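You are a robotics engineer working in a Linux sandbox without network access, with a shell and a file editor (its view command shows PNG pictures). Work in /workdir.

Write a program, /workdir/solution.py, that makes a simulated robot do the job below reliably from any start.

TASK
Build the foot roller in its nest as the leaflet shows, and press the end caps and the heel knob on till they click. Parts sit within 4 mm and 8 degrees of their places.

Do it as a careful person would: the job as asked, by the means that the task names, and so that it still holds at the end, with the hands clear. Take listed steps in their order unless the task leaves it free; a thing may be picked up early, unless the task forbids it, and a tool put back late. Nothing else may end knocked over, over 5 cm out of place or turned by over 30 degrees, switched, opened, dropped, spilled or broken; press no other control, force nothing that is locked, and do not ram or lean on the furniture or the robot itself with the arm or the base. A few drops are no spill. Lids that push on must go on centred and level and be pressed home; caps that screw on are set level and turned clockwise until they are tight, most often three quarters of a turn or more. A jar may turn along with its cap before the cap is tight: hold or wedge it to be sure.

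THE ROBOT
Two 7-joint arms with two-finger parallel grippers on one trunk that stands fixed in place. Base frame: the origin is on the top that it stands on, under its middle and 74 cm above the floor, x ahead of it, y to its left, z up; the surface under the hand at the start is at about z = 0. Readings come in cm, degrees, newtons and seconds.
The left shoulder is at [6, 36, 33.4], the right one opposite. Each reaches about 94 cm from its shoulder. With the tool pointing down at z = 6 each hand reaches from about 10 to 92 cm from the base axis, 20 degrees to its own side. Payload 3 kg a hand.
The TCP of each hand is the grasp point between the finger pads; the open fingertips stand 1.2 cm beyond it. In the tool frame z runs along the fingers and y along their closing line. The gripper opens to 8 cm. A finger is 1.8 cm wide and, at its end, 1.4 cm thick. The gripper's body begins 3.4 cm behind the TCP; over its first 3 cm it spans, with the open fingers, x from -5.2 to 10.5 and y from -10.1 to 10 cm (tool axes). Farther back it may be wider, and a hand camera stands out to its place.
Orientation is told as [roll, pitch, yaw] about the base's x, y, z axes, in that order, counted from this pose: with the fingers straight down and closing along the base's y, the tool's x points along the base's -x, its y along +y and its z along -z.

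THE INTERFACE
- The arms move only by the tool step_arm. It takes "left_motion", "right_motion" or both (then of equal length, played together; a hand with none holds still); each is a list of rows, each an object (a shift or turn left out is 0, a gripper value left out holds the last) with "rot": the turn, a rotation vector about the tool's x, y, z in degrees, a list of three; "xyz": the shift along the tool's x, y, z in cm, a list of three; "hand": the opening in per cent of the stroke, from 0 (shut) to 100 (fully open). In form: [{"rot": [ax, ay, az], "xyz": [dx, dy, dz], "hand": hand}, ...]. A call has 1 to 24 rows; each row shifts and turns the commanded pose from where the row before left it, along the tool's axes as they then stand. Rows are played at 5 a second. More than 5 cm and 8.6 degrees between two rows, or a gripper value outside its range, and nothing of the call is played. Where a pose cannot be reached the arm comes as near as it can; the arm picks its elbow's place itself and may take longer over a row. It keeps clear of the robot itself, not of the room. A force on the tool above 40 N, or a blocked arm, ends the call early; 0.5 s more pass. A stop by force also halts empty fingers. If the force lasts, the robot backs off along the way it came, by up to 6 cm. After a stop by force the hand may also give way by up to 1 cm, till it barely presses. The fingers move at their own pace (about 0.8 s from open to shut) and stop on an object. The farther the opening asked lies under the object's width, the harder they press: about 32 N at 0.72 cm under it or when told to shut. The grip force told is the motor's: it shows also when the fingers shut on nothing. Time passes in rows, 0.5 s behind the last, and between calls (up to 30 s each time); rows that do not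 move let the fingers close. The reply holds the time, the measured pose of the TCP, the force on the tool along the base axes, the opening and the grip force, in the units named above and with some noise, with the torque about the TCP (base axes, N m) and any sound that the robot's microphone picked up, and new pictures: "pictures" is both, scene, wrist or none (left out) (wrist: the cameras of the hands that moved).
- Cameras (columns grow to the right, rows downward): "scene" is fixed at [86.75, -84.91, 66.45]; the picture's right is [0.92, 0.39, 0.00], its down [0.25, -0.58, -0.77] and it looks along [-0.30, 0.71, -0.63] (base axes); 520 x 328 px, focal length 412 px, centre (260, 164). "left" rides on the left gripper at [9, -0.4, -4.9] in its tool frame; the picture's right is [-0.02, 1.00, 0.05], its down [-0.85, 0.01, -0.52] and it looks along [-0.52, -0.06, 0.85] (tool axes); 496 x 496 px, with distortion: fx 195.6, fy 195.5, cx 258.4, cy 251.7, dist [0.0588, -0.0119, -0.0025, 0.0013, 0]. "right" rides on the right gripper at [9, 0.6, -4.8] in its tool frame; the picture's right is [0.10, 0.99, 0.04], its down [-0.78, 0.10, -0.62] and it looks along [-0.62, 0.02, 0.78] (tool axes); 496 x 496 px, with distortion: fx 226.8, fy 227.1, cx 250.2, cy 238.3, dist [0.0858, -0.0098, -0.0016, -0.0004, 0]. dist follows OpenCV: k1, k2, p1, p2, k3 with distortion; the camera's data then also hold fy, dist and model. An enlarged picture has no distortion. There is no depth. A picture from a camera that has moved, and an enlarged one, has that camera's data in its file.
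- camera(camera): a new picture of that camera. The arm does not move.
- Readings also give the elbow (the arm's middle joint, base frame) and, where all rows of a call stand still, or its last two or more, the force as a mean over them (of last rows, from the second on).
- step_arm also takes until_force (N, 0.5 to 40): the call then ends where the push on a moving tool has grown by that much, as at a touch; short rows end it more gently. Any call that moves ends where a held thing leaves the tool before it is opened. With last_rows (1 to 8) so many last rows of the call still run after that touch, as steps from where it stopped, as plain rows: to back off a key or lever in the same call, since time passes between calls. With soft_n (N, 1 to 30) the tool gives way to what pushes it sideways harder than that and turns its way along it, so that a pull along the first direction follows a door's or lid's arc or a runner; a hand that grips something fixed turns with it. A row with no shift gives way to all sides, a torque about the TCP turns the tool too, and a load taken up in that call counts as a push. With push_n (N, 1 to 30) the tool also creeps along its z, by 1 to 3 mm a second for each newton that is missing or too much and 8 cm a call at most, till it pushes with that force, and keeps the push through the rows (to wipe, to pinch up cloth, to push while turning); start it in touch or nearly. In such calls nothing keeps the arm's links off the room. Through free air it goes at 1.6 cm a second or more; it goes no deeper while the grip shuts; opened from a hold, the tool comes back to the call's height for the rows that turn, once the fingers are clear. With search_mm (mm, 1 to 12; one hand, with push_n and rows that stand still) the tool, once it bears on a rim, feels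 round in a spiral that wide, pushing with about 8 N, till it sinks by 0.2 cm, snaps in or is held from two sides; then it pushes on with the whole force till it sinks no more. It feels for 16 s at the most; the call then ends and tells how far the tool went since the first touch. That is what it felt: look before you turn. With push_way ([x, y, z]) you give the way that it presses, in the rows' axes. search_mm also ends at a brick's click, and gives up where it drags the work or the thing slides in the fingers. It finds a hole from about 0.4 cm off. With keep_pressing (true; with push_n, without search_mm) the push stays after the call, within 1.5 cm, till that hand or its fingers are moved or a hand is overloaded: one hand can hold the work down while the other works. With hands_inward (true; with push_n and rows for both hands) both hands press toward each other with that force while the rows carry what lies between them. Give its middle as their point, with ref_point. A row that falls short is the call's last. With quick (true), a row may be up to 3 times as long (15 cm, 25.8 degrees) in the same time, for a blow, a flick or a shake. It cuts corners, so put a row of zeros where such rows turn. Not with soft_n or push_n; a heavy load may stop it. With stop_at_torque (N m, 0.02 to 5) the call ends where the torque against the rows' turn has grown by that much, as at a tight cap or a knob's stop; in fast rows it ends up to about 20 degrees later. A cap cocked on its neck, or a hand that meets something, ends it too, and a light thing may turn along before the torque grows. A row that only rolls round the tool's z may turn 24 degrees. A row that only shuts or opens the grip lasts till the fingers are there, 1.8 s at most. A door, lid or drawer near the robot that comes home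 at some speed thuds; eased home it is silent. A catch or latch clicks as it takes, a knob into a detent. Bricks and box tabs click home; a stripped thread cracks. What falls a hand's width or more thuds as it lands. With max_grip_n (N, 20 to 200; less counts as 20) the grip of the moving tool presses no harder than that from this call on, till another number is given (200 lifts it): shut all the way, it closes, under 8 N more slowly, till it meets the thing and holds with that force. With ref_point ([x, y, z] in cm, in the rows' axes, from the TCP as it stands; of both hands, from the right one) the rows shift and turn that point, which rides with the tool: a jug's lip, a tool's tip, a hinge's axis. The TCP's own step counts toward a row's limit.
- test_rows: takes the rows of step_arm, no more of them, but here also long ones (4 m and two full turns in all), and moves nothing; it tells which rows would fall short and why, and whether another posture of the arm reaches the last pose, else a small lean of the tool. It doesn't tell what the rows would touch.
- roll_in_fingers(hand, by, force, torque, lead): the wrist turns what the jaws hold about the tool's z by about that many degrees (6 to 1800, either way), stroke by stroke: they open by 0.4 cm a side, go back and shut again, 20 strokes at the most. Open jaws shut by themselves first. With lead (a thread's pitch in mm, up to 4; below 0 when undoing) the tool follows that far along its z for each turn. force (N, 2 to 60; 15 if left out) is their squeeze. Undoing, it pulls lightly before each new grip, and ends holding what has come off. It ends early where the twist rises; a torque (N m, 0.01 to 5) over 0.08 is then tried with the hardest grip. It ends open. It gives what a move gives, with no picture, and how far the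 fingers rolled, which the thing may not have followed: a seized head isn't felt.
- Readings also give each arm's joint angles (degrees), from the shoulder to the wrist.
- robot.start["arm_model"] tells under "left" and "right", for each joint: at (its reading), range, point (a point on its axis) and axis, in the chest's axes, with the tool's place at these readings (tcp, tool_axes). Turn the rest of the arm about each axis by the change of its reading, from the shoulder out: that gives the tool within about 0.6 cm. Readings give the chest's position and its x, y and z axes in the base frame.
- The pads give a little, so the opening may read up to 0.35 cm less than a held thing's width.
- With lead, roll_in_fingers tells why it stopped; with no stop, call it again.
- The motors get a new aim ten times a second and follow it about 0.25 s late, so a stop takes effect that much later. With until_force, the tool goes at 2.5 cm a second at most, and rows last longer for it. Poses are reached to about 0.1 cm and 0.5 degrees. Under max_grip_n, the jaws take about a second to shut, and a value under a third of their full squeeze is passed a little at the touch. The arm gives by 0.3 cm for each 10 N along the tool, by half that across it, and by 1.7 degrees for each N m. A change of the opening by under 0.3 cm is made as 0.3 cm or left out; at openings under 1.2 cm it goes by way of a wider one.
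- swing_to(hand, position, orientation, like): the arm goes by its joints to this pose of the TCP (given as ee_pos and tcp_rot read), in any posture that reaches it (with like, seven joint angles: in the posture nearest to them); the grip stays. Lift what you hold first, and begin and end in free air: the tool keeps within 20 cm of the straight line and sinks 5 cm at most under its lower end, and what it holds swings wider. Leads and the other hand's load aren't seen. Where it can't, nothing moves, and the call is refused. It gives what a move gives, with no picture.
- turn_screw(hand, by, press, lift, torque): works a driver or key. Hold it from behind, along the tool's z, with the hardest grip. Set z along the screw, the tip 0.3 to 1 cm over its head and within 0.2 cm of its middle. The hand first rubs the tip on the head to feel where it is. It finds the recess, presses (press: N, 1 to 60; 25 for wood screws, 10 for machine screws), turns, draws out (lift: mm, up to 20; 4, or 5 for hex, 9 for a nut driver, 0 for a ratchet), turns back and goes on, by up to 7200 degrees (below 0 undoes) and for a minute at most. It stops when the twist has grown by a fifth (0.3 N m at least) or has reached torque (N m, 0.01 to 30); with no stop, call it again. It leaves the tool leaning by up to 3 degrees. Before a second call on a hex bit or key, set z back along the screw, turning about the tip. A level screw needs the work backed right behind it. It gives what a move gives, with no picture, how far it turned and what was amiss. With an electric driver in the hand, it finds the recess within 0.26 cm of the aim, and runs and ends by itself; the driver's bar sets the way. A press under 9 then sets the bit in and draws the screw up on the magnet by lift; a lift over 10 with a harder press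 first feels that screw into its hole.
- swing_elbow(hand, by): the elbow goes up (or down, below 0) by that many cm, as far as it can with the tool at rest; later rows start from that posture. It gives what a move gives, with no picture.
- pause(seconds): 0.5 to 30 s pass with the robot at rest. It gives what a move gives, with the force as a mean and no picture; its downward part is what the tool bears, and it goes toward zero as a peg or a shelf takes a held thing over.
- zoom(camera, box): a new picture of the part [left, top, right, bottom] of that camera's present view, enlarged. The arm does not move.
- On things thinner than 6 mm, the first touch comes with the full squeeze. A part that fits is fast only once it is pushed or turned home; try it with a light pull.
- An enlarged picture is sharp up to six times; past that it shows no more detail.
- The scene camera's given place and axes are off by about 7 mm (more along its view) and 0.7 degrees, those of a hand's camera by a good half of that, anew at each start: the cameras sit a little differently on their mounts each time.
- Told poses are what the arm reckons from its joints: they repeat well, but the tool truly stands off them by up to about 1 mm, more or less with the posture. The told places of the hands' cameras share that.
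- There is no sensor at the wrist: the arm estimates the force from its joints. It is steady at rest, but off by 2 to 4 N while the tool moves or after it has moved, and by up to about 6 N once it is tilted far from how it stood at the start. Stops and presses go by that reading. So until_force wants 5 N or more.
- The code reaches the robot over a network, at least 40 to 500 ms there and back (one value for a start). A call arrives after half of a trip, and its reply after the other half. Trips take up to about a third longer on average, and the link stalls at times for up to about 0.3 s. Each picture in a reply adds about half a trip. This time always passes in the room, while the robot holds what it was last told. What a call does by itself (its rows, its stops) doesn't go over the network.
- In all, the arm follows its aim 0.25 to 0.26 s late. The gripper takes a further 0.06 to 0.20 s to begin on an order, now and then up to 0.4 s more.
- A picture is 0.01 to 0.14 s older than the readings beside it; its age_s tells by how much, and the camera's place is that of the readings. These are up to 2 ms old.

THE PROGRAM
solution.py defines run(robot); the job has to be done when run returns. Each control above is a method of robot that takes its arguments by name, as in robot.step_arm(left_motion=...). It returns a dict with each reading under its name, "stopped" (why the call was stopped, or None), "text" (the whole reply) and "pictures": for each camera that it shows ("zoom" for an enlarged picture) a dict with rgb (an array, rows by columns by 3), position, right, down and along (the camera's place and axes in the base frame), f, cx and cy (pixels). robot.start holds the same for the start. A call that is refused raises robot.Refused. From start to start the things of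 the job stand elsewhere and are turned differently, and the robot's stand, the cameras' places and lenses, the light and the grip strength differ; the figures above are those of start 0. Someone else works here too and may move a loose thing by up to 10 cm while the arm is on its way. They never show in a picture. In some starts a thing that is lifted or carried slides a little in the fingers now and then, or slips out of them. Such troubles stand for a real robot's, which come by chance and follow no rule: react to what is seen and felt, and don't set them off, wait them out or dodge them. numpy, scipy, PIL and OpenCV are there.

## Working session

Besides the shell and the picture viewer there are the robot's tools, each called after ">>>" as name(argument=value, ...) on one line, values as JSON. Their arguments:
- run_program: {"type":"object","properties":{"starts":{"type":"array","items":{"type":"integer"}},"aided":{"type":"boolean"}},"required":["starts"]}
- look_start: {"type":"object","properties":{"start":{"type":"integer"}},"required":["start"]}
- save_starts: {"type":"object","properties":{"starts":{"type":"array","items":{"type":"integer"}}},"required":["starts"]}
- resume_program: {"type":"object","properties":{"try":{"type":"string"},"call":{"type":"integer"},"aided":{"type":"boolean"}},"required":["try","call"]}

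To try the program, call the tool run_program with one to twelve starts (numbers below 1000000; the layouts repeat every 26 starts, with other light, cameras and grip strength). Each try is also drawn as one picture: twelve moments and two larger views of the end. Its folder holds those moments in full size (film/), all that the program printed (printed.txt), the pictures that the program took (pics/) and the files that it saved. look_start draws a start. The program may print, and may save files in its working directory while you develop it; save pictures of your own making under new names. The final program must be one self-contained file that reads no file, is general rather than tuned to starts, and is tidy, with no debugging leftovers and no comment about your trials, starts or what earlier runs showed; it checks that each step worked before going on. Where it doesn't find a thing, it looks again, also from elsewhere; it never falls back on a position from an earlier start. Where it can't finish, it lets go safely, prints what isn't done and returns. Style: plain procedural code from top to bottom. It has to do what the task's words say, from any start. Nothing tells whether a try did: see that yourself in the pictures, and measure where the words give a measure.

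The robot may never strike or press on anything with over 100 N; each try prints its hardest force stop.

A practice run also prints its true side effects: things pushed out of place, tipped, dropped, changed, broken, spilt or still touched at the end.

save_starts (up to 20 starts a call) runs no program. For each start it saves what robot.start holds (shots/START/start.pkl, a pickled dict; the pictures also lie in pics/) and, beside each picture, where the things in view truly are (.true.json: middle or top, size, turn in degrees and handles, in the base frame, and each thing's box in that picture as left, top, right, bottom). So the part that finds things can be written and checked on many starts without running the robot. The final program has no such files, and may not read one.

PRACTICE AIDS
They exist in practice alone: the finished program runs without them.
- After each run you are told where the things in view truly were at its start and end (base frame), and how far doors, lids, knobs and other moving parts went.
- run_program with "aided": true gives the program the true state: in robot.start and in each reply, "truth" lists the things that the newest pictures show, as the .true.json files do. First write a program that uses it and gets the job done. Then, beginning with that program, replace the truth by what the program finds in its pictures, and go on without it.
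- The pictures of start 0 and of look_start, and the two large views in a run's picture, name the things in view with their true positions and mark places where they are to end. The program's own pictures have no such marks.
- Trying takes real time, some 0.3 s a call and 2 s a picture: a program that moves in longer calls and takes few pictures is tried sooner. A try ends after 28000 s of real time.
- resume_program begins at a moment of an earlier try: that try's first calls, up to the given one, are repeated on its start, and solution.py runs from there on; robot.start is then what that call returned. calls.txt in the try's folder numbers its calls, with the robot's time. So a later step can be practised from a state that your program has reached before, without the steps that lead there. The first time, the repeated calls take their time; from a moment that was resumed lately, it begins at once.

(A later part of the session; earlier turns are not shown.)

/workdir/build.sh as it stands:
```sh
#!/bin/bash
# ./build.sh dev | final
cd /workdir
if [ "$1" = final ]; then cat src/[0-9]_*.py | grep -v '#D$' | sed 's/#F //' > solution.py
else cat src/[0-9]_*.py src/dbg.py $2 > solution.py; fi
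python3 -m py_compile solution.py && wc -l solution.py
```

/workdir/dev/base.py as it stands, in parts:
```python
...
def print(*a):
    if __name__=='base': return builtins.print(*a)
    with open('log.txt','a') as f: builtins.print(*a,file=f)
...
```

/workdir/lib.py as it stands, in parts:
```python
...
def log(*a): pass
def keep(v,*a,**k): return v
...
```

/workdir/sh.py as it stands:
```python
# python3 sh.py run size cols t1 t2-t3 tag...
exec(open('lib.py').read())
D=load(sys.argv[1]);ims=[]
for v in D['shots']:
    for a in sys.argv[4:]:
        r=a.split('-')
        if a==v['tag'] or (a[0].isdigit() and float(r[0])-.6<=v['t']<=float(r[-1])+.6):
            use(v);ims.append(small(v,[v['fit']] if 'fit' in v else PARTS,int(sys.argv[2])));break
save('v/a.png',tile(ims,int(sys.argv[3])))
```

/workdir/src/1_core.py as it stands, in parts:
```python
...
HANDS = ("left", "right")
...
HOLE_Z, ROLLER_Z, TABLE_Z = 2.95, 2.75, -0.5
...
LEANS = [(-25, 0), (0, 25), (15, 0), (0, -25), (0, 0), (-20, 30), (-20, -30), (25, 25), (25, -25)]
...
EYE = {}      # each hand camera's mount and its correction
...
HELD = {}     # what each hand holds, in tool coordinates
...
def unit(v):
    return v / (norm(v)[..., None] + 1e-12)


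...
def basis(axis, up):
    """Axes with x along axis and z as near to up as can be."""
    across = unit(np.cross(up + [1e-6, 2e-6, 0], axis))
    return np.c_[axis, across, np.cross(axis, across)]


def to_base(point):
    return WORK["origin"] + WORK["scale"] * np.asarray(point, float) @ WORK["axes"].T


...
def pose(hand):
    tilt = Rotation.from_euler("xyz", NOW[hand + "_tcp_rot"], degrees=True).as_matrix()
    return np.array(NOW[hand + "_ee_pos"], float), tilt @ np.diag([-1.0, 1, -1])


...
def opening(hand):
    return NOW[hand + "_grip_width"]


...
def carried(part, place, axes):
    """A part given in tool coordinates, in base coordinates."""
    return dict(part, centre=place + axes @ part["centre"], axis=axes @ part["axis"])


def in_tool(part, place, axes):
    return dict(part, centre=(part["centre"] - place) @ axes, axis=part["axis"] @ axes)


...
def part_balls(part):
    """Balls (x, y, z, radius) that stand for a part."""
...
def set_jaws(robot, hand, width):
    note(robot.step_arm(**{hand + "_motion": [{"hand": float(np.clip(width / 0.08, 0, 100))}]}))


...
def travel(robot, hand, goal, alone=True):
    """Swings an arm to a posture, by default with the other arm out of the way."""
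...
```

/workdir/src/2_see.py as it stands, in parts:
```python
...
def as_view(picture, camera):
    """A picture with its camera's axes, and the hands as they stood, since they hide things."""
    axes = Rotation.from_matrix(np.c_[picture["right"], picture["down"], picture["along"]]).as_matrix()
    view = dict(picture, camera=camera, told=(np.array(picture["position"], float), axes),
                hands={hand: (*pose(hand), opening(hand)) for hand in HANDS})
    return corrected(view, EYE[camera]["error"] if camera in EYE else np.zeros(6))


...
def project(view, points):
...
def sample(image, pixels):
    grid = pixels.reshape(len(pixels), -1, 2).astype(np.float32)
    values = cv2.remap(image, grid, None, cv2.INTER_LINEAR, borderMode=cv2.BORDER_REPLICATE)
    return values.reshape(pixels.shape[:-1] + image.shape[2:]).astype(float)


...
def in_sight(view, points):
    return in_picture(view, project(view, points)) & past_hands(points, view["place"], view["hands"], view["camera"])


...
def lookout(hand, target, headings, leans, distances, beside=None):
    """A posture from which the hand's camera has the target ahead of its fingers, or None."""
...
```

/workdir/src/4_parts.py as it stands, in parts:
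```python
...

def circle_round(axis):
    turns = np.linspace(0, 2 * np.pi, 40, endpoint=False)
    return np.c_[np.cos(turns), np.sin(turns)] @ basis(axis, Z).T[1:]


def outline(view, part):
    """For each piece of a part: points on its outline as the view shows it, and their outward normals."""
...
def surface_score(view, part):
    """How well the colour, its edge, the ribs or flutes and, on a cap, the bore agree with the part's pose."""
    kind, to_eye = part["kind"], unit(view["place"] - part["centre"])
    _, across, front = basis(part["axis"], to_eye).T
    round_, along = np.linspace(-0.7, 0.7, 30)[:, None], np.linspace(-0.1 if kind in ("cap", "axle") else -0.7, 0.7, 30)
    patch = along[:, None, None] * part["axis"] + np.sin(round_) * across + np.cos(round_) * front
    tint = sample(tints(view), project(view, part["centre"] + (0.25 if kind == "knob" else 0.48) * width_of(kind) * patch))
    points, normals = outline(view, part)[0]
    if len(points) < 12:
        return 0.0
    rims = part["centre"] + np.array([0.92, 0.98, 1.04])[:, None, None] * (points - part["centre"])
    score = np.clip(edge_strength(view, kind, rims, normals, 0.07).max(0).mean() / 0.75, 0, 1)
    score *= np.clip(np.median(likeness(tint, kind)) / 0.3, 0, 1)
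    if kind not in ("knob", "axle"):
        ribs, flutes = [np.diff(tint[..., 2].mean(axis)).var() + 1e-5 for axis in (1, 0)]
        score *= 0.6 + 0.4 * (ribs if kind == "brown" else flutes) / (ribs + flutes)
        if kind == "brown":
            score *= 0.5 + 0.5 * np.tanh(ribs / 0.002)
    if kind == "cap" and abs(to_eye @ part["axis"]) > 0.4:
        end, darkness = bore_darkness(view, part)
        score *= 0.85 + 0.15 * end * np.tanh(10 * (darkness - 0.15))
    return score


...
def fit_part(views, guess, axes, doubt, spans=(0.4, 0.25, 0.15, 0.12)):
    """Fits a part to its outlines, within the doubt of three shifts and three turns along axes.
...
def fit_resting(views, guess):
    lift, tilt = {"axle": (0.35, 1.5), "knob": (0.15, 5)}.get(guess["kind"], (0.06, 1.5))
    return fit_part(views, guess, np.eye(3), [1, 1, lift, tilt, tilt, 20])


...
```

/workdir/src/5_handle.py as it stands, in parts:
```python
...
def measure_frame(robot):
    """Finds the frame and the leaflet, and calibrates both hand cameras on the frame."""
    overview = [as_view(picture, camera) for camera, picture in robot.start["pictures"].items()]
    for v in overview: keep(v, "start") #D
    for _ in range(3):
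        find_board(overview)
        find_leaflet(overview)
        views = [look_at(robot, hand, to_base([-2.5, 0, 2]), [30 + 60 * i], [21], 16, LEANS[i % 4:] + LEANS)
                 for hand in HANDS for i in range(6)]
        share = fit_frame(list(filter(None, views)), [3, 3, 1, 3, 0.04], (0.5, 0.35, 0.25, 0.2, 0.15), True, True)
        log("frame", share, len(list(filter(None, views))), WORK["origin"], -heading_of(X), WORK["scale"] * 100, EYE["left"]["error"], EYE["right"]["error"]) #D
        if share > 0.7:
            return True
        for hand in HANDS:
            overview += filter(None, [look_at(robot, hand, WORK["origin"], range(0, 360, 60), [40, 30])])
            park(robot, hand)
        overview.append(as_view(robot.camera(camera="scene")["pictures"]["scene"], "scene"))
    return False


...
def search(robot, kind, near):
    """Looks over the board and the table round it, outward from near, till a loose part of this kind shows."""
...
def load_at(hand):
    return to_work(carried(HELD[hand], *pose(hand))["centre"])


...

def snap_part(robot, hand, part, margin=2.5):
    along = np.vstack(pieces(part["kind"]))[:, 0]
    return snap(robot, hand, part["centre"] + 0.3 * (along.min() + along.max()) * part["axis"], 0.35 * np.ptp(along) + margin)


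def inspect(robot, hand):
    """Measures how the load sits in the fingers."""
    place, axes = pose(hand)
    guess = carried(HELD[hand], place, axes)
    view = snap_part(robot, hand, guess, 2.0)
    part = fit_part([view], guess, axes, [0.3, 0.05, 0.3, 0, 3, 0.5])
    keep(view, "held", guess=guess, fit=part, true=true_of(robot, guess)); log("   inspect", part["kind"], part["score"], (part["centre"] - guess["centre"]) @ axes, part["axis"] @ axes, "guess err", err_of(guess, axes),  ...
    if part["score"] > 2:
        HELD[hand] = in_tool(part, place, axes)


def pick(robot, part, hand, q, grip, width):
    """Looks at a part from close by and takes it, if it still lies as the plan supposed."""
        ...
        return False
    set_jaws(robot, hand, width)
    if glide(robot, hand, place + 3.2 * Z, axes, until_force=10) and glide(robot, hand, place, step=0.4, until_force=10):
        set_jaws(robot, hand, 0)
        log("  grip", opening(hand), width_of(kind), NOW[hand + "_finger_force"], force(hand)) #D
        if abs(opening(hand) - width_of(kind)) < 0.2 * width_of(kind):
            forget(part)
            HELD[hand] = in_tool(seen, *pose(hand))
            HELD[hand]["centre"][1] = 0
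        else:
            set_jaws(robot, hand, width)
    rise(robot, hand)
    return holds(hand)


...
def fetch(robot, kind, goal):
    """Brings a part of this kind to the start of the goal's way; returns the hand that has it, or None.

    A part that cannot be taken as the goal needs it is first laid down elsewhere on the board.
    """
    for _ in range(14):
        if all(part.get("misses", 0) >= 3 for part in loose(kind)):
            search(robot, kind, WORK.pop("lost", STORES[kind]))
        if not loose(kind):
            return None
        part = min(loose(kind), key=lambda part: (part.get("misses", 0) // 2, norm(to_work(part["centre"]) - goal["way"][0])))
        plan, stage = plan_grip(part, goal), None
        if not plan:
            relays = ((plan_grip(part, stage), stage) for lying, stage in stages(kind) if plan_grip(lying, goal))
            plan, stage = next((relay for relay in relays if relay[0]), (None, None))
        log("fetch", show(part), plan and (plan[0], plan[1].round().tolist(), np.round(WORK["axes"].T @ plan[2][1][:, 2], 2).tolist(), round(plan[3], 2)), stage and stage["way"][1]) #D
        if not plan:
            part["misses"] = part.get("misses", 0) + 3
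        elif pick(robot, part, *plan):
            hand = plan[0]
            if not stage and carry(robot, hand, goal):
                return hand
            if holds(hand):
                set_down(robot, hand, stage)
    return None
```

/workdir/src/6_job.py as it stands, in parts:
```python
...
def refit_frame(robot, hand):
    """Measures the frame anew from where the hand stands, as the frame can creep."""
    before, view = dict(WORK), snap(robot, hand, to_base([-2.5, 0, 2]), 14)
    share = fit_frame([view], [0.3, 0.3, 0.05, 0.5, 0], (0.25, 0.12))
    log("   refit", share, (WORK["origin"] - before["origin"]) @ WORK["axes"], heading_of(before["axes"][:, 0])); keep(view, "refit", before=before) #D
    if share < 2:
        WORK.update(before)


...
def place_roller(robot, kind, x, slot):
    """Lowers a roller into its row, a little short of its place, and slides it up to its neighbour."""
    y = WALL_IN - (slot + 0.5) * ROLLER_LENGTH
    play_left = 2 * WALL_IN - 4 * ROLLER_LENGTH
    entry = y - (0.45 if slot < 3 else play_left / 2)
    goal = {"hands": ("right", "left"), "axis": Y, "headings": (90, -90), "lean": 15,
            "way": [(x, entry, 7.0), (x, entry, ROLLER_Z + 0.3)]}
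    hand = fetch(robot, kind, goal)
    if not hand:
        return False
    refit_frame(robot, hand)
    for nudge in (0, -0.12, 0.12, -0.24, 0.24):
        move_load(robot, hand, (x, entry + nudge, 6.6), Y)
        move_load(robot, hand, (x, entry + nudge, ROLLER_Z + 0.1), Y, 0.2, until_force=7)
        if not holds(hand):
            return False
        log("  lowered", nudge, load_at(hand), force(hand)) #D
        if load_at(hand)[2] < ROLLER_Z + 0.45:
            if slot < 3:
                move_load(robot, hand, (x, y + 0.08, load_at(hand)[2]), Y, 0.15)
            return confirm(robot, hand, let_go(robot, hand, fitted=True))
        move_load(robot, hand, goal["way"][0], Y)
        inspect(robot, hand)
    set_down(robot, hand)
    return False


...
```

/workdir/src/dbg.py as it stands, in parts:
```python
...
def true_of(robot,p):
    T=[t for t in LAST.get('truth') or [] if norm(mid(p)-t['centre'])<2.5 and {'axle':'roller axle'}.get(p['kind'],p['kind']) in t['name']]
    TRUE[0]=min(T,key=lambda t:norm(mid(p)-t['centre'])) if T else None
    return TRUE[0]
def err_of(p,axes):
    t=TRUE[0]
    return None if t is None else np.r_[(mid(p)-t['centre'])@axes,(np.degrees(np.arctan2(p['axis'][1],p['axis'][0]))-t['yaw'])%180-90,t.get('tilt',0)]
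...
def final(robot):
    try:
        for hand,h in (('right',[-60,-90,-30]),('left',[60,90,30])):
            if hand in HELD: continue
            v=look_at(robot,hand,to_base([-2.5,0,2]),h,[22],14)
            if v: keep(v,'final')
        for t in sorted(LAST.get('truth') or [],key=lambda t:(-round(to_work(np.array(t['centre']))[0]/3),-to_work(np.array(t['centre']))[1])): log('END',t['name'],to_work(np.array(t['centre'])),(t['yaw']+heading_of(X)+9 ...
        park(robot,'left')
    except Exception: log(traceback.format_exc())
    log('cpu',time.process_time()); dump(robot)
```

```bash
cd /workdir && cat > ed.py <<'E'
import glob
def sub(old,new,count=1):
    hits=[f for f in glob.glob('/workdir/src/*.py') if old in open(f).read() and '/e' not in f]
    assert len(hits)==1,(hits,old)
    s=open(hits[0]).read(); assert count==0 or s.count(old)==count,(s.count(old),old)
    open(hits[0],'w').write(s.replace(old,new))
def fn(name,new):
    """replace a whole top-level function"""
    import re
    hits=[f for f in glob.glob('/workdir/src/[0-9d]*.py') if re.search(r'^def %s\('%name,open(f).read(),re.M)]
    assert len(hits)==1,(hits,name)
    s=open(hits[0]).read();i=re.search(r'^def %s\('%name,s,re.M).start();m=re.search(r'\n\n\n(?=\S)|\n*\Z',s[i:]);j=i+m.start()
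    open(hits[0],'w').write(s[:i]+new.strip('\n')+s[j:] if new.strip() else s[:i]+s[i+m.end():])
E
python3 - <<'E'
from ed import *
fn('snap','''
def snap(robot, hand, balls=None):
    """A picture from a hand's camera: all that it sees, or enlarged round balls (x, y, z, radius)."""
    eye, (place, axes) = EYE[hand], pose(hand)
    size = len(eye["rgb"])
    middle, half = np.full(2, size / 2), size / 2
    if balls is not None:
        points = (balls[:, :3] - place) @ axes - eye["axes"] @ eye["error"][:3]
        rims = project(eye, np.vstack([point + radius * circle_round(unit(point - eye["place"]))
                                       for point, radius in zip(points, balls[:, 3])])).clip(0, size)
        half = np.clip(0.5 * np.ptp(rims, axis=0).max(), size / 11, size / 2)
        middle = np.clip((rims.min(0) + rims.max(0)) / 2, half, size - half)
    box = [int(round(v)) for v in (*(middle - half), *(middle + half))]
    return as_view(robot.zoom(camera=hand, box=box)["pictures"]["zoom"], hand)
''')
fn('circle_round','')
sub('''def to_base(point):''','''def circle_round(axis):
    turns = np.linspace(0, 2 * np.pi, 40, endpoint=False)
    return np.c_[np.cos(turns), np.sin(turns)] @ basis(axis, Z).T[1:]


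def to_base(point):''')
fn('snap_part','''
def snap_part(robot, hand, part, margin=1.8):
    return snap(robot, hand, part_balls(part) + [0, 0, 0, margin])
''')
fn('look_at','''
def frame_ball():
    return np.array([[*to_base([-2.5, 0, 2]), 16]])


def look_at(robot, hand, target, headings, distances, balls=None, leans=LEANS):
    """A picture of the target from an empty hand that goes there for it, or None."""
    q = lookout(hand, target, headings, leans, distances)
    if q is None or not travel(robot, hand, q):
        return None
    if opening(hand) < 7.5:
        set_jaws(robot, hand, 8)
    return snap(robot, hand, balls)
''')
sub('''[21], 16, LEANS''','''[21], frame_ball(), LEANS''')
sub('''snap(robot, hand, to_base([-2.5, 0, 2]), 14)''','''snap(robot, hand, frame_ball())''')
sub('h,[22],14)','h,[22],frame_ball())')
sub('''        if share > 0.7:
            return True''','''        if share > 0.7:
            note_board_colour(list(filter(None, views)) + overview)
            return True''')
fn('tints','''
def raw_tints(view):
    image = np.log(cv2.GaussianBlur(view["rgb"], (0, 0), 0.7) + np.float32(6))
    return image @ np.array([[1, 0, 0], [-1, 1, 1], [0, -1, 0]], np.float32)


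def note_board_colour(views):
    bare = to_base([(x, y, 0) for x in range(-18, 11) for y in range(-35, 38) if abs(y) > 10])
    for hand in HANDS:
        samples = [sample(raw_tints(view), project(view, bare))[in_sight(view, bare)]
                   for view in views if view["camera"] == hand]
        EYE[hand]["board"] = np.median(np.vstack(samples), 0).astype(np.float32)


def tints(view):
    """Each pixel's red over green, green over blue and brightness, counted from the board's colour."""
    if "tints" not in view:
        view["tints"] = raw_tints(view) - EYE[view["camera"]]["board"]
    return view["tints"]
''')
sub('''np.tanh(10 * (darkness - 0.15))''','''np.tanh(8 * (darkness - 0.3))''')
sub('''{"axle": (0.35, 1.5)''','''{"axle": (0.08, 1.5)''')
fn('inspect','''
def inspect(robot, hand):
    """Measures how the load sits in the fingers, against how it looked when it was gripped."""
    place, axes = pose(hand)
    load = HELD[hand]
    guess = carried(load, place, axes)
    view = snap_part(robot, hand, guess, 1.2)
    part = fit_part([view], guess, axes, [0.3, 0.05, 0.3, 0, 3, 0.5])
    seen = in_tool(part, place, axes)
    load.setdefault("bias", (seen["centre"] - load["centre"], seen["axis"] - load["axis"]))
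    keep(view, "held", guess=guess, fit=part, true=true_of(robot, guess)); log("   inspect", part["kind"], part["score"], seen["centre"] - load["centre"] - load["bias"][0], (57 * (seen["axis"] - load["axis"] - load["bias"][1])).round(1), "guess err", err_of(guess, axes), opening(hand)) #D
''')
sub('''            HELD[hand]["centre"][1] = 0
''','''            HELD[hand]["centre"][1] = 0
            if kind != "knob":
                HELD[hand]["axis"] = unit(HELD[hand]["axis"] * [1, 0, 1] if abs(load["axis"][1]) < 0.7 else HELD[hand]["axis"] * Y)
            inspect(robot, hand)
''')
sub('''(x, entry + nudge, ROLLER_Z + 0.1), Y, 0.2''','''(x, entry + nudge, ROLLER_Z), Y, 0.2''')
sub('''(x, y + 0.08, load_at(hand)[2]), Y, 0.15)''','''(x, y + 0.08, ROLLER_Z), Y, 0.15)''')
sub('''round(plan[3], 2))''','''round(float(plan[3]), 2))''')
E
cat >> lib.py <<'E'
_l14=load14
def load14(n):
    D=_l14(n);note_board_colour([v for v in D['shots'] if v['tag'] in('frame','start')]);return D
E
./build.sh dev
```

```text
1443 solution.py
```

>>> run_program(starts=[4,1], aided=true)

```text
start 4: the program ran to its end; ended at 901 s after 489 calls; force stops 1, the hardest at 144 N; side effects: none; picture: runs/016_start4/film.png
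truly, at the start (base frame, cm): ribbed brown roller middle [60.6, -28.8, 2.2], turned -148.0 degrees; fluted teal roller middle [54.7, -32.5, 2.2], turned -148.0 degrees; fluted teal roller middle [66.4, -25.2, 2.2], turned 35.0 degrees; ribbed brown roller middle [66.8, -39.0, 2.2], turned 32.0 degrees; roller axle middle [36.7, 5.5, 1.7], turned -148.0 degrees; fluted teal roller middle [78.8, -31.5, 2.2], turned -148.0 degrees; ribbed brown roller middle [69.5, -30.3, 2.2], turned 32.0 degrees; ribbed brown roller middle [75.4, -26.6, 2.2], turned 32.0 degrees; fluted teal roller middle [72.3, -21.5, 2.2], turned 32.0 degrees; roller axle middle [33.3, 3.4, 1.7], turned -148.0 degrees; ribbed brown roller middle [64.0, -34.4, 2.2], turned 28.0 degrees; fluted teal roller middle [60.4, -41.8, 2.2], turned 28.0 degrees; fluted teal roller middle [57.7, -37.6, 2.2], turned 32.0 degrees; ribbed brown roller middle [72.9, -35.2, 2.2], turned -148.0 degrees; roller axle middle [29.9, 1.3, 1.7], turned -148.0 degrees; axle end cap middle [42.4, 26.6, 1.5], turned 32.0 degrees
truly, at the end (base frame, cm): ribbed brown roller middle [59.1, -0.7, 3.2], turned 32.0 degrees; fluted teal roller middle [53.8, -3.9, 3.2], turned 32.0 degrees; fluted teal roller middle [62.2, -5.8, 3.2], turned -148.0 degrees; ribbed brown roller middle [48.6, -7.2, 3.2], turned -148.0 degrees; roller axle middle [61.2, -4.1, 3.3], turned 32.0 degrees; fluted teal roller middle [51.7, -12.2, 3.2], turned 32.0 degrees; ribbed brown roller middle [55.4, -6.5, 3.2], turned -148.0 degrees; ribbed brown roller middle [63.8, -8.3, 3.2], turned -148.0 degrees; fluted teal roller middle [60.6, -3.2, 3.2], turned -148.0 degrees; roller axle middle [55.9, -7.3, 3.3], turned 32.0 degrees; ribbed brown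 roller middle [57.0, -9.0, 3.2], turned -148.0 degrees; fluted teal roller middle [50.1, -9.7, 3.2], turned -148.0 degrees; fluted teal roller middle [58.5, -11.5, 3.2], turned -148.0 degrees; ribbed brown roller middle [53.3, -14.8, 3.2], turned 32.0 degrees; roller axle middle [50.7, -10.6, 3.3], turned 32.0 degrees; axle end cap middle [65.8, -11.6, 3.3], turned -148.0 degrees
Not done: the knob

start 1: the program ran to its end; ended at 678 s after 299 calls; force stops 0; side effects: none; picture: runs/016_start1/film.png
truly, at the start (base frame, cm): ribbed brown roller middle [67.9, -53.5, 2.0], turned 1.0 degrees; fluted teal roller middle [67.9, -47.9, 2.0], turned 0.0 degrees; fluted teal roller middle [61.5, -52.4, 2.0], turned 5.0 degrees; ribbed brown roller middle [67.7, -42.3, 2.0], turned 1.0 degrees; roller axle middle [52.0, -3.5, 1.5], turned -179.0 degrees; fluted teal roller middle [55.0, -48.2, 2.0], turned -179.0 degrees; ribbed brown roller middle [54.9, -39.6, 2.0], turned 168.0 degrees; ribbed brown roller middle [55.1, -53.8, 2.0], turned -179.0 degrees; fluted teal roller middle [61.3, -48.1, 2.0], turned 1.0 degrees; roller axle middle [48.3, -3.6, 1.5], turned -179.0 degrees; ribbed brown roller middle [48.4, -48.3, 2.0], turned -179.0 degrees; fluted teal roller middle [48.5, -53.9, 2.0], turned -179.0 degrees; fluted teal roller middle [61.2, -42.5, 2.0], turned 1.0 degrees; ribbed brown roller middle [48.1, -42.7, 2.0], turned 1.0 degrees; roller axle middle [42.4, -2.9, 1.0], turned 165.0 degrees; axle end cap middle [66.7, 10.8, 1.3], turned -179.0 degrees
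truly, at the end (base frame, cm): ribbed brown roller middle [67.9, -53.5, 2.0], turned 1.0 degrees; fluted teal roller middle [67.2, -24.8, 3.0], turned -179.0 degrees; fluted teal roller middle [61.5, -52.4, 2.0], turned 4.0 degrees; ribbed brown roller middle [67.1, -19.2, 3.0], turned -179.0 degrees; roller axle middle [70.7, -8.7, 0.8], turned 68.0 degrees; fluted teal roller middle [61.5, -27.6, 3.0], turned 1.0 degrees; ribbed brown roller middle [67.2, -27.6, 3.0], turned -179.0 degrees; ribbed brown roller middle [55.1, -53.8, 2.0], turned -179.0 degrees; fluted teal roller middle [61.3, -19.0, 2.9], turned -179.0 degrees; roller axle middle [67.1, -22.9, 3.1], turned -179.0 degrees; ribbed brown roller middle [61.4, -24.6, 3.0], turned 1.0 degrees; fluted teal roller middle [48.5, -53.9, 2.0], turned -179.0 degrees; fluted teal roller middle [67.1, -22.0, 3.0], turned -179.0 degrees; ribbed brown roller middle [61.3, -21.8, 2.9], turned -179.0 degrees; roller axle middle [42.4, -2.9, 1.0], turned 165.0 degrees; axle end cap middle [66.7, 10.8, 1.3], turned -178.0 degrees
Not done: an axle
```

```bash
cd /workdir && awk '$1>640' runs/016_start4/log.txt | grep -v END | cut -c1-210 | awk '$1<725 || $1>815'
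```

```text
 640.6    !! stopped (right hand): the force on the tool passed its limit at 144 N (the readings are from after the stop); the commanded pose is now the measured one 
 640.6 fetch cap [ 6.35 35.37  1.09] h-90 d-0 s0.94 ('right', [75.0, 52.0, -20.0, 81.0, 20.0, 50.0, 107.0], [0.0, 0.0, -1.0], 3.56) None
 650.1   close right cap [ 6.42 35.36  1.1 ] h-89 d0 s0.98 err [ 0.04  0.11  0.01  0.64 90.  ]
 655.9    glide off right [0.01 0.16 0.06] [-1.67 -2.85 -1.  ]
 657.1   grip 2.07 2.16 37.2 [ 0.3 -1.3  0.5]
 657.1    inspect cap 0.9 [0. 0. 0.] [0. 0. 0.] guess err [ 0.02  0.06 -0.01 -0.4  90.  ] 2.07
 666.2    inspect cap 0.79 [ 0.07  0.03 -0.11] [-0.   0.   0.1] guess err [ 0.17 -0.03  0.01 -1.3  90.  ] 2.07
 668.1    refit 0.0 [0. 0. 0.] 0.0
 668.1    inspect cap 0.76 [ 0.09  0.03 -0.07] [-0.  -0.   0.1] guess err [ 0.17  0.    0.03 -0.8  90.  ] 2.07
 670.1   back 0 0 [ 31.  27.   0. 123.   0.  31. -26.]
 682.1   slipped on 0 0 [ 5.99 -8.6   2.86] [ 0.23 -1.33 -1.4 ]
 683.0    press 4 [0.62 0.06] [4.6  0.03]
 684.0    press 4 [3.13 0.07] [4.27 0.02]
 684.9    press 4 [3.16 0.07] [4.27 0.02]
 685.8    press 6 [4.56 0.07] [4.17 0.02]
 686.7    press 8 [6.01 0.08] [7.01 0.02]
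 687.6    press 10 [7.65 0.08] [10.54  0.03]
 688.5    press 12 [10.02  0.09] [10.54  0.03]
 689.4    press 14 [12.77  0.09] [12.17  0.03]
 690.3    press 16 [12.88  0.09] [15.83  0.04]
 691.2    !! None snap
 691.2    press 18 [14.13  0.2 ] [15.86  0.04]
 698.7   placed cap [ 5.96 -8.42  2.89] h90 d0 s0.98 err [-0.03 -0.15  0.05  0.4  90.  ] seen cap [ 6.02 -8.46  2.95] h90 d0 s0.96
 698.7 fetch cap [ 0.48 35.34  1.09] h81 d-0 s0.97 ('right', [62.0, 42.0, -0.0, 98.0, 0.0, 41.0, -51.0], [0.0, 0.0, -1.0], 3.56) None
 705.8   close right cap [ 0.56 35.18  1.11] h83 d-0 s0.97 err None
 712.8   grip 2.07 2.16 36.6 [-0.9 -1.9  0.9]
 712.8    inspect cap 0.94 [0. 0. 0.] [0. 0. 0.] guess err None 2.07
 718.9    inspect cap 0.89 [ 0.05 -0.01 -0.03] [ 0.  -0.  -0.3] guess err None 2.07
 721.5    refit 0.84 [ 0.1  -0.06  0.05] 0.39
 721.5    inspect cap 0.73 [ 0.07 -0.02 -0.06] [ 0.  -0.  -0.4] guess err None 2.07
 723.1   back 0 0 [ 37.  24.   0. 128.   0.  29. -21.]
 826.2 survey left ('knob',) (-4, 39) [('knob', 1)]
 826.2 fetch knob [-9.23 43.38  1.34] h-86 d11 s0.66 ('left', [117.0, 12.0, -57.0, 168.0, 140.0, -3.0, 22.0], [0.19, -0.07, -0.98], 4.98) [ 2.   15.    1.89]
 826.2 fetch knob [-9.23 43.38  1.34] h-86 d11 s0.66 ('left', [117.0, 12.0, -57.0, 168.0, 140.0, -3.0, 22.0], [0.19, -0.07, -0.98], 4.98) [ 2.   15.    1.89]
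 826.2 fetch knob [-9.23 43.38  1.34] h-86 d11 s0.66 ('left', [117.0, 12.0, -57.0, 168.0, 140.0, -3.0, 22.0], [0.19, -0.07, -0.98], 4.98) [ 2.   15.    1.89]
 840.6 survey left ('knob',) (-4, 39) [('knob', 1)]
 840.6 fetch knob [-9.23 43.37  1.36] h-86 d11 s0.67 ('left', [117.0, 12.0, -57.0, 168.0, 140.0, -3.0, 22.0], [0.19, -0.08, -0.98], 4.98) [ 2.   15.    1.89]
 840.6 fetch knob [-9.23 43.37  1.36] h-86 d11 s0.67 ('left', [117.0, 12.0, -57.0, 168.0, 140.0, -3.0, 22.0], [0.19, -0.08, -0.98], 4.98) [ 2.   15.    1.89]
 840.6 fetch knob [-9.23 43.37  1.36] h-86 d11 s0.67 ('left', [117.0, 12.0, -57.0, 168.0, 140.0, -3.0, 22.0], [0.19, -0.08, -0.98], 4.98) [ 2.   15.    1.89]
 856.0 survey left ('knob',) (-4, 39) [('knob', 1)]
 856.0 fetch knob [-9.22 43.38  1.34] h-87 d11 s0.67 ('left', [118.0, 12.0, -57.0, 168.0, 141.0, -3.0, 21.0], [0.19, -0.08, -0.98], 4.98) [ 2.   15.    1.89]
 856.0 fetch knob [-9.22 43.38  1.34] h-87 d11 s0.67 ('left', [118.0, 12.0, -57.0, 168.0, 141.0, -3.0, 21.0], [0.19, -0.08, -0.98], 4.98) [ 2.   15.    1.89]
 856.0 fetch knob [-9.22 43.38  1.34] h-87 d11 s0.67 ('left', [118.0, 12.0, -57.0, 168.0, 141.0, -3.0, 21.0], [0.19, -0.08, -0.98], 4.98) [ 2.   15.    1.89]
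 870.7 survey left ('knob',) (-4, 39) [('knob', 1)]
 870.7 fetch knob [-9.22 43.38  1.35] h-86 d11 s0.66 ('left', [117.0, 12.0, -57.0, 168.0, 140.0, -3.0, 22.0], [0.19, -0.08, -0.98], 4.98) [ 2.   15.    1.89]
 870.7 fetch knob [-9.22 43.38  1.35] h-86 d11 s0.66 ('left', [117.0, 12.0, -57.0, 168.0, 140.0, -3.0, 22.0], [0.19, -0.08, -0.98], 4.98) [ 2.   15.    1.89]
 900.6 cpu 94.1
```

```bash
cd /workdir && awk '$1>385' runs/016_start1/log.txt | grep -v END | cut -c1-230 | head -60; grep -c . runs/016_start1/log.txt; grep '!!' runs/016_start1/log.txt | cut -c1-200
```

```text
 392.4    inspect brown 0.91 [-0.14  0.02  0.07] [-0.   0.  -0.1] guess err [ 0.13 -0.03  0.03  0.6  90.  ] 3.23
 392.4    refit 0.98 [ 0.02 -0.   -0.04] 0.11
 398.4   lowered 0 [0.05 1.27 2.8 ] [-0.2  0.4  0.8]
 402.9   placed brown [0.   1.66 2.83] h-90 d-0 s0.94 err [ 0.05  0.1   0.04  0.1  90.  ] seen brown [0.03 1.81 2.83] h-90 d-0 s0.61
 402.9 fetch brown [-13.96 -25.67   1.73] h91 d0 s0.59 ('right', [-16.0, 14.0, 0.0, 148.0, 0.0, 18.0, -108.0], [0.0, 0.0, -1.0], 4.67) None
 410.2   close right brown [-14.01 -25.71   1.73] h90 d-0 s0.91 err [ 0.05  0.   -0.02  0.13 90.  ]
 416.8   grip 3.2 3.27 36.6 [-0.5  0.   1.9]
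 416.8    inspect brown 0.7 [0. 0. 0.] [0. 0. 0.] guess err [-0.   -0.05  0.01  0.3  90.  ] 3.2
 425.4    inspect brown 0.89 [-0.09  0.02  0.02] [0.  0.  0.6] guess err [ 0.08  0.05  0.06 -4.4  90.  ] 3.2
 425.4    refit 1.0 [-0.02  0.02 -0.04] 0.23
 431.3   lowered 0 [-0.03 -1.78  2.83] [0.1 0.  0.4]
 436.1   placed brown [ 0.   -1.29  2.85] h-90 d-0 s0.91 err [ 0.01  0.06  0.06 -0.   90.  ] seen brown [-0.   -1.11  2.84] h-90 d-0 s0.75
 436.1 fetch teal [ -7.19 -25.66   1.7 ] h90 d-0 s0.92 ('right', [-14.0, 21.0, 0.0, 136.0, 0.0, 23.0, -105.0], [0.0, 0.0, -1.0], 4.59) None
 443.4   close right teal [ -7.22 -25.69   1.68] h90 d0 s0.82 err [-0.03  0.07 -0.06  0.09 90.  ]
 450.1   grip 3.2 3.19 35.7 [-1.   1.2  0.7]
 450.1    inspect teal 0.36 [0. 0. 0.] [0. 0. 0.] guess err [-0.07  0.01  0.06  0.   90.  ] 3.2
 457.6    inspect teal 0.86 [-0.01  0.01  0.02] [0.  0.  0.2] guess err [ 0.04 -0.01  0.1   1.4  90.  ] 3.2
 457.6    refit 0.99 [-0.01  0.04 -0.04] 0.11
 463.4   lowered 0 [ 0.01 -4.36  2.88] [-0.3  0.8  0.2]
 466.4   placed teal [ 0.01 -4.36  2.88] h-90 d-0 s0.82 err [-0.02  0.11  0.09  0.   90.  ] seen teal [ 0.03 -4.14  2.86] h-90 d-0 s0.63
 466.4 fetch axle [-19.29  13.83   1.23] h89 d1 s0.83 None None
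 481.9 survey left ('axle',) (np.float64(2.1555977534602815), np.float64(14.945481556532409)) [('axle', 2)]
 481.9 fetch axle [ 2.17 15.1   1.25] h5 d-0 s0.67 None None
 490.8 survey left ('axle',) (-8, 20) [('axle', 2)]
 490.8 fetch axle [ 2.12 15.05  1.24] h1 d0 s0.69 None None
 490.8 fetch axle [-19.3   13.79   1.22] h89 d1 s0.78 None None
 503.9 survey left ('axle',) (-8, 20) [('axle', 2)]
 503.9 fetch axle [ 2.12 15.04  1.24] h1 d0 s0.70 None None
 503.9 fetch axle [-19.33  13.79   1.21] h89 d1 s0.78 None None
 517.5 survey left ('axle',) (-8, 20) [('axle', 2)]
 517.5 fetch axle [ 2.13 15.04  1.24] h1 d0 s0.70 None None
 517.5 fetch axle [-19.29  13.8    1.23] h89 d1 s0.76 None None
 530.5 survey left ('axle',) (-8, 20) [('axle', 2)]
 530.5 fetch axle [ 2.13 15.04  1.24] h1 d0 s0.70 None None
 530.5 fetch axle [-19.31  13.78   1.22] h89 d1 s0.77 None None
 543.7 survey left ('axle',) (-8, 20) [('axle', 2)]
 543.7 fetch axle [ 2.12 15.04  1.24] h1 d0 s0.70 None None
 543.7 fetch axle [-19.29  13.79   1.23] h89 d1 s0.75 None None
 556.9 survey left ('axle',) (-8, 20) [('axle', 2)]
 556.9 fetch axle [ 2.13 15.04  1.24] h1 d0 s0.70 None None
 556.9 fetch axle [-19.3   13.79   1.22] h89 d1 s0.77 None None
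 570.0 survey left ('axle',) (-8, 20) [('axle', 2)]
 570.0 fetch axle [ 2.12 15.04  1.24] h1 d0 s0.69 None None
 570.0 fetch axle [-19.29  13.79   1.23] h89 d1 s0.76 None None
 582.6 survey left ('axle',) (-8, 20) [('axle', 2)]
 582.6 fetch axle [ 2.12 15.04  1.24] h1 d0 s0.70 None None
 582.6 fetch axle [-19.3   13.79   1.22] h89 d1 s0.75 None None
 595.2 survey left ('axle',) (-8, 20) [('axle', 2)]
 595.2 fetch axle [ 2.11 15.04  1.24] h1 d0 s0.70 None None
 595.2 fetch axle [-19.31  13.78   1.21] h89 d1 s0.76 None None
 608.1 survey left ('axle',) (-8, 20) [('axle', 2)]
 608.1 fetch axle [ 2.13 15.04  1.24] h1 d0 s0.69 None None
 608.1 fetch axle [-19.3   13.79   1.21] h89 d1 s0.76 None None
 621.2 survey left ('axle',) (-8, 20) [('axle', 2)]
 621.2 fetch axle [ 2.13 15.04  1.24] h1 d0 s0.70 None None
 621.2 fetch axle [-19.31  13.79   1.22] h89 d1 s0.77 None None
 634.0 survey left ('axle',) (-8, 20) [('axle', 2)]
 634.0 fetch axle [ 2.11 15.04  1.24] h1 d0 s0.70 None None
 634.0 fetch axle [-19.31  13.79   1.22] h89 d1 s0.76 None None
 646.9 survey left ('axle',) (-8, 20) [('axle', 2)]
192
 247.9    !! stopped in row 8 (left hand): the force on the tool changed by as much as was asked; the commanded pose now lies on the row's line, as far along as the tool got 
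 251.9    !! stopped in row 8 (left hand): the force on the tool changed by as much as was asked; the commanded pose now lies on the row's line, as far along as the tool got 
 256.0    !! stopped in row 9 (left hand): the force on the tool changed by as much as was asked; the commanded pose now lies on the row's line, as far along as the tool got 
 259.9    !! stopped in row 8 (left hand): the force on the tool changed by as much as was asked; the commanded pose now lies on the row's line, as far along as the tool got 
 264.2    !! stopped in row 9 (left hand): the force on the tool changed by as much as was asked; the commanded pose now lies on the row's line, as far along as the tool got 
 268.2    !! stopped in row 8 (left hand): the force on the tool changed by as much as was asked; the commanded pose now lies on the row's line, as far along as the tool got 
 272.3    !! stopped in row 9 (left hand): the force on the tool changed by as much as was asked; the commanded pose now lies on the row's line, as far along as the tool got 
```

```bash
cd /workdir && awk '$1>215 && $1<335' runs/016_start1/log.txt | grep -v '!!' | cut -c1-200; echo; awk '$1>615 && $1<642' runs/016_start4/log.txt | cut -c1-200; awk '$2>615 && $2<655' runs/016_start4/calls.txt; ls runs/016_start4/film; rm v/a.png; python3 sh.py 016_start1 380 4 222-300
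```

```text
 215.7    glide off right [0.02 0.02 0.16] [-1.29  0.43  0.  ]
 215.7   lowered 0 [ 6.02 -4.32  2.92] [-1.3  0.4  0. ]
 219.4   placed brown [ 6.01 -4.3   3.04] h-90 d0 s0.90 err [ 0.05 -0.    0.25  0.09 90.  ] seen brown [ 6.04 -4.04  2.87] h-90 d0 s0.57
 219.4 fetch axle [-9.31 12.93  1.24] h90 d0 s0.79 ('left', [15.0, 53.0, 40.0, 91.0, -44.0, 61.0, -197.0], [0.0, 0.17, -0.98], 2.62) None
 229.2   close left axle [-9.37 12.88  1.28] h90 d-0 s0.77 err [-0.07 -0.03  0.1   0.29 90.  ]
 236.0   grip 1.94 2.02 36.3 [ 2.1 -0.9  1.4]
 236.0    inspect axle 0.48 [0. 0. 0.] [0. 0. 0.] guess err [ 0.02  0.04 -0.1   0.2  90.  ] 1.94
 242.7    inspect axle 0.62 [-0.08  0.01  0.13] [-0.1 -0.1 -0.8] guess err [-0.11 -0.04 -0.59 23.08 94.  ] 1.94
 244.2    refit 0.0 [ 0.05 -0.01 -0.01] -0.04
 244.2    inspect axle 0.58 [-0.12 -0.01  0.15] [-0.1  0.1 -0.5] guess err [-0.08 -0.01 -0.59 23.08 94.  ] 1.94
 247.9    glide off left [ 0.04  1.98 -0.05] [ 0.22  1.1  -1.7 ]
 247.9   pushed 0 0 [ 6.04 23.79  2.9 ] [ 0.22  1.1  -1.7 ]
 251.9    glide off left [-0.04  1.97  0.  ] [-0.98  0.72 -2.8 ]
 251.9   pushed 0 -0.2 [ 5.96 23.78  2.75] [-0.98  0.72 -2.8 ]
 256.0    glide off left [ 0.02  1.98 -0.02] [ 0.11  0.4  -3.5 ]
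 256.0   pushed 0 0.2 [ 6.02 23.79  3.13] [ 0.11  0.4  -3.5 ]
 259.9    glide off left [-0.    2.01  0.1 ] [-0.57  1.41 -2.1 ]
 259.9   pushed 0.2 0 [ 6.2  23.82  3.06] [-0.57  1.41 -2.1 ]
 264.2    glide off left [-0.01  1.96 -0.02] [-1.69  0.44 -1.8 ]
 264.2   pushed -0.2 0 [ 5.79 23.77  2.93] [-1.69  0.44 -1.8 ]
 268.2    glide off left [-0.06  1.95 -0.02] [-0.75  2.42 -1.3 ]
 268.2   pushed 0 -0.4 [ 5.94 23.77  2.52] [-0.75  2.42 -1.3 ]
 272.3    glide off left [0.07 1.98 0.04] [-2.31 -0.55 -1.2 ]
 272.3   pushed 0 0.4 [ 6.07 23.79  3.39] [-2.31 -0.55 -1.2 ]
 281.8    inspect axle 0.63 [0.05 0.01 0.11] [0.5 0.2 2.3] guess err [-0.21 -0.01 -0.94 35.2  97.  ] 1.94
 287.8    glide off left [ 0.08 -0.06  0.14] [0.  0.2 1.7]
 291.3 fetch axle [ 2.16 14.95  1.2 ] h0 d-1 s0.77 ('left', [41.0, 47.0, -2.0, 90.0, -9.0, 36.0, 48.0], [0.17, 0.0, -0.98], 3.42) None
 293.6   close left axle [ 1.84 15.    1.25] h-10 d0 s0.00 err [-0.4  -1.28  0.72 16.24 95.  ]
 293.6 fetch axle [-13.15  12.95   1.24] h91 d0 s0.79 ('left', [22.0, 46.0, 31.0, 98.0, -35.0, 55.0, -197.0], [-0.0, 0.17, -0.98], 3.42) None
 304.0   close left axle [-13.3   12.92   1.29] h90 d-0 s0.75 err [-0.09 -0.08  0.12 -0.06 90.  ]
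 310.5   grip 1.94 2.02 35.9 [ 2.3 -1.4  1.8]
 310.5    inspect axle 0.85 [0. 0. 0.] [0. 0. 0.] guess err [ 0.05  0.08 -0.14 -0.07 90.  ] 1.94
 317.5    inspect axle 0.75 [ 0.12  0.02 -0.05] [ 0.1 -0.2  0.3] guess err [ 0.01  0.02 -0.14 -1.78 90.  ] 1.94
 319.1    refit 0.88 [ 0.05 -0.03 -0.  ] -0.06
 319.1    inspect axle 0.65 [ 0.04 -0.    0.03] [-0.  -0.1 -0.2] guess err [ 0.04 -0.01 -0.13 -1.88 90.  ] 1.94
 332.3   pushed 0 0 [5.99 8.13 2.93] [ 0.98  3.78 -2.2 ]

 625.0    glide off left [0.1  0.14 0.08] [-1.77 -0.19 -1.7 ]
 628.7    glide off left [0.06 0.18 0.05] [-1.69  2.01 -3.2 ]
 628.7   pushed 0 0 [-5.94  8.23  3.  ] [-1.69  2.01 -3.2 ]
 633.5    glide off left [0.06 0.14 0.23] [-0.59  1.32 -0.8 ]
 633.5   placed axle [-5.92  8.28  3.05] h-90 d-0 s0.67 err [ 0.05  0.04  0.24  0.2  90.  ] seen axle [-5.91  8.37  2.89] h-90 d-0 s0.55
 633.5 fetch cap [ 6.35 35.37  1.09] h-90 d-0 s0.94 ('right', [75.0, 52.0, -20.0, 81.0, 20.0, 50.0, 107.0], [0.0, 0.0, -1.0], 3.56) None
 640.6    !! stopped (right hand): the force on the tool passed its limit at 144 N (the readings are from after the stop); the commanded pose is now the measured one 
 640.6 fetch cap [ 6.35 35.37  1.09] h-90 d-0 s0.94 ('right', [75.0, 52.0, -20.0, 81.0, 20.0, 50.0, 107.0], [0.0, 0.0, -1.0], 3.56) None
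331 615.1 s zoom
332 616.1 s step_arm
333 620.0 s step_arm
334 625.0 s step_arm
335 628.7 s step_arm
336 629.6 s step_arm
337 631.6 s step_arm
338 633.5 s step_arm
339 633.7 s zoom
340 637.2 s swing_to
341 640.6 s swing_to
342 642.4 s swing_to
343 644.0 s swing_to
344 645.7 s swing_to
345 648.1 s swing_to
346 650.1 s step_arm
347 650.3 s zoom
348 652.1 s step_arm
349 653.5 s step_arm
00_0s.png
01_43s.png
02_83s.png
03_125s.png
04_160s.png
05_224s.png
06_284s.png
07_400s.png
08_496s.png
09_683s.png
10_799s.png
11_901s.png
```

View /workdir/v/a.png

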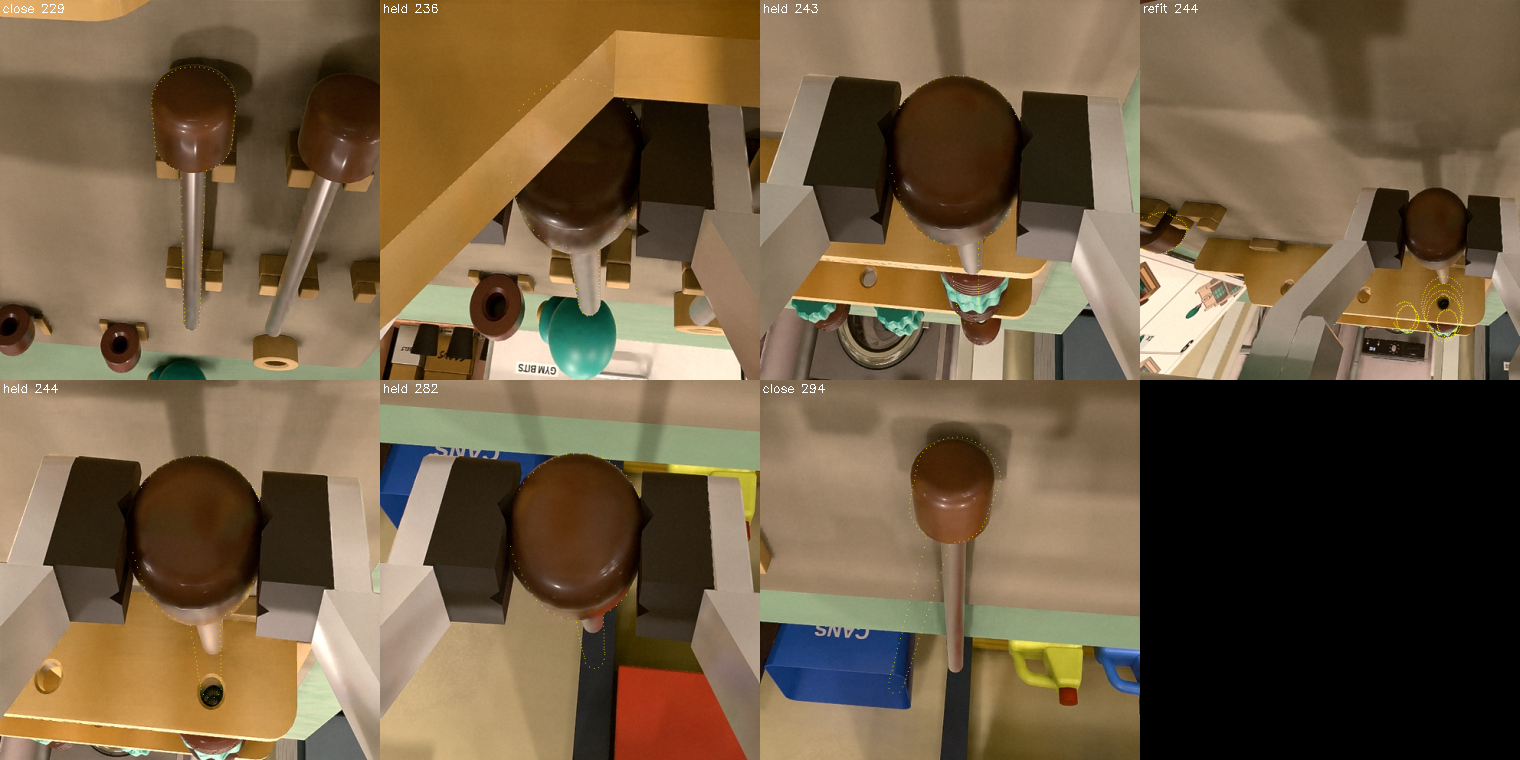

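```bash
cd /workdir && cat > solution.py <<'E'
def run(robot):
    print(robot.start['text'])
    robot.camera(camera='scene'); robot.camera(camera='right'); robot.camera(camera='left')
E
```

```text
(no output)
```

>>> resume_program(try="016_start4", call=341)

```text
start 4: the program ran to its end; ended at 642 s after 3 calls; force stops 1, the hardest at 144 N; side effects: fr frame is still touched; picture: runs/017_start4/film.png
truly, at the start (base frame, cm): ribbed brown roller middle [60.6, -28.8, 2.2], turned -148.0 degrees; fluted teal roller middle [54.7, -32.5, 2.2], turned -148.0 degrees; fluted teal roller middle [66.4, -25.2, 2.2], turned 35.0 degrees; ribbed brown roller middle [66.8, -39.0, 2.2], turned 32.0 degrees; roller axle middle [36.7, 5.5, 1.7], turned -148.0 degrees; fluted teal roller middle [78.8, -31.5, 2.2], turned -148.0 degrees; ribbed brown roller middle [69.5, -30.3, 2.2], turned 32.0 degrees; ribbed brown roller middle [75.4, -26.6, 2.2], turned 32.0 degrees; fluted teal roller middle [72.3, -21.5, 2.2], turned 32.0 degrees; roller axle middle [33.3, 3.4, 1.7], turned -148.0 degrees; ribbed brown roller middle [64.0, -34.4, 2.2], turned 28.0 degrees; fluted teal roller middle [60.4, -41.8, 2.2], turned 28.0 degrees; fluted teal roller middle [57.7, -37.6, 2.2], turned 32.0 degrees; ribbed brown roller middle [72.9, -35.2, 2.2], turned -148.0 degrees; roller axle middle [29.9, 1.3, 1.7], turned -148.0 degrees; axle end cap middle [42.4, 26.6, 1.5], turned 32.0 degrees
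truly, at the end (base frame, cm): ribbed brown roller middle [59.0, -0.6, 3.2], turned 32.0 degrees; fluted teal roller middle [53.8, -3.8, 3.2], turned 32.0 degrees; fluted teal roller middle [62.2, -5.7, 3.2], turned -148.0 degrees; ribbed brown roller middle [48.6, -7.1, 3.2], turned -148.0 degrees; roller axle middle [61.2, -4.0, 3.3], turned 32.0 degrees; fluted teal roller middle [51.7, -12.1, 3.2], turned 32.0 degrees; ribbed brown roller middle [55.4, -6.4, 3.2], turned -148.0 degrees; ribbed brown roller middle [63.8, -8.2, 3.2], turned -148.0 degrees; fluted teal roller middle [60.6, -3.1, 3.2], turned -148.0 degrees; roller axle middle [55.9, -7.2, 3.3], turned 32.0 degrees; ribbed brown roller middle [57.0, -8.9, 3.2], turned -148.0 degrees; fluted teal roller middle [50.1, -9.6, 3.2], turned -148.0 degrees; fluted teal roller middle [58.5, -11.4, 3.2], turned -148.0 degrees; ribbed brown roller middle [53.3, -14.7, 3.2], turned 32.0 degrees; roller axle middle [50.7, -10.5, 3.3], turned 32.0 degrees; axle end cap middle [42.4, 26.6, 1.5], turned 32.0 degrees
t: 640.6
left_ee_pos: [29.57, 65.98, 31.17]
left_tcp_rot: [0.0, 0.0, 6.7]
left_wrist_force: [0.2, 2.0, 0.3]
left_ft_torque: [-0.07, 0.06, -0.04]
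left_grip_width: 2.89
left_finger_force: 0.0
left_joint angles: [-50.6, -28.1, -1.1, 150.1, -0.6, 58.1, -44.6]
left_elbow: [0.99, 30.2, 65.19]
right_ee_pos: [50.96, -20.93, 5.86]
right_tcp_rot: [5.0, 45.7, -33.9]
right_wrist_force: [0.0, 1.3, 0.7]
right_ft_torque: [-0.01, 0.11, -0.01]
right_grip_width: 4.25
right_finger_force: 0.0
right_joint angles: [27.9, 35.3, -21.6, 116.6, 45.7, 75.0, 11.6]
right_elbow: [29.09, -27.2, 54.8]
chest position: [-0.01, 0.0, 33.41]
chest axes: [[1.0, 0.0003, 0.0], [-0.0003, 1.0, 0.0], [0.0, 0.0, 1.0]]
stops so far: 1, the hardest at 144 N
stopped (right hand): the force on the tool passed its limit at 144 N (the readings are from after the stop); the commanded pose is now the measured one
```

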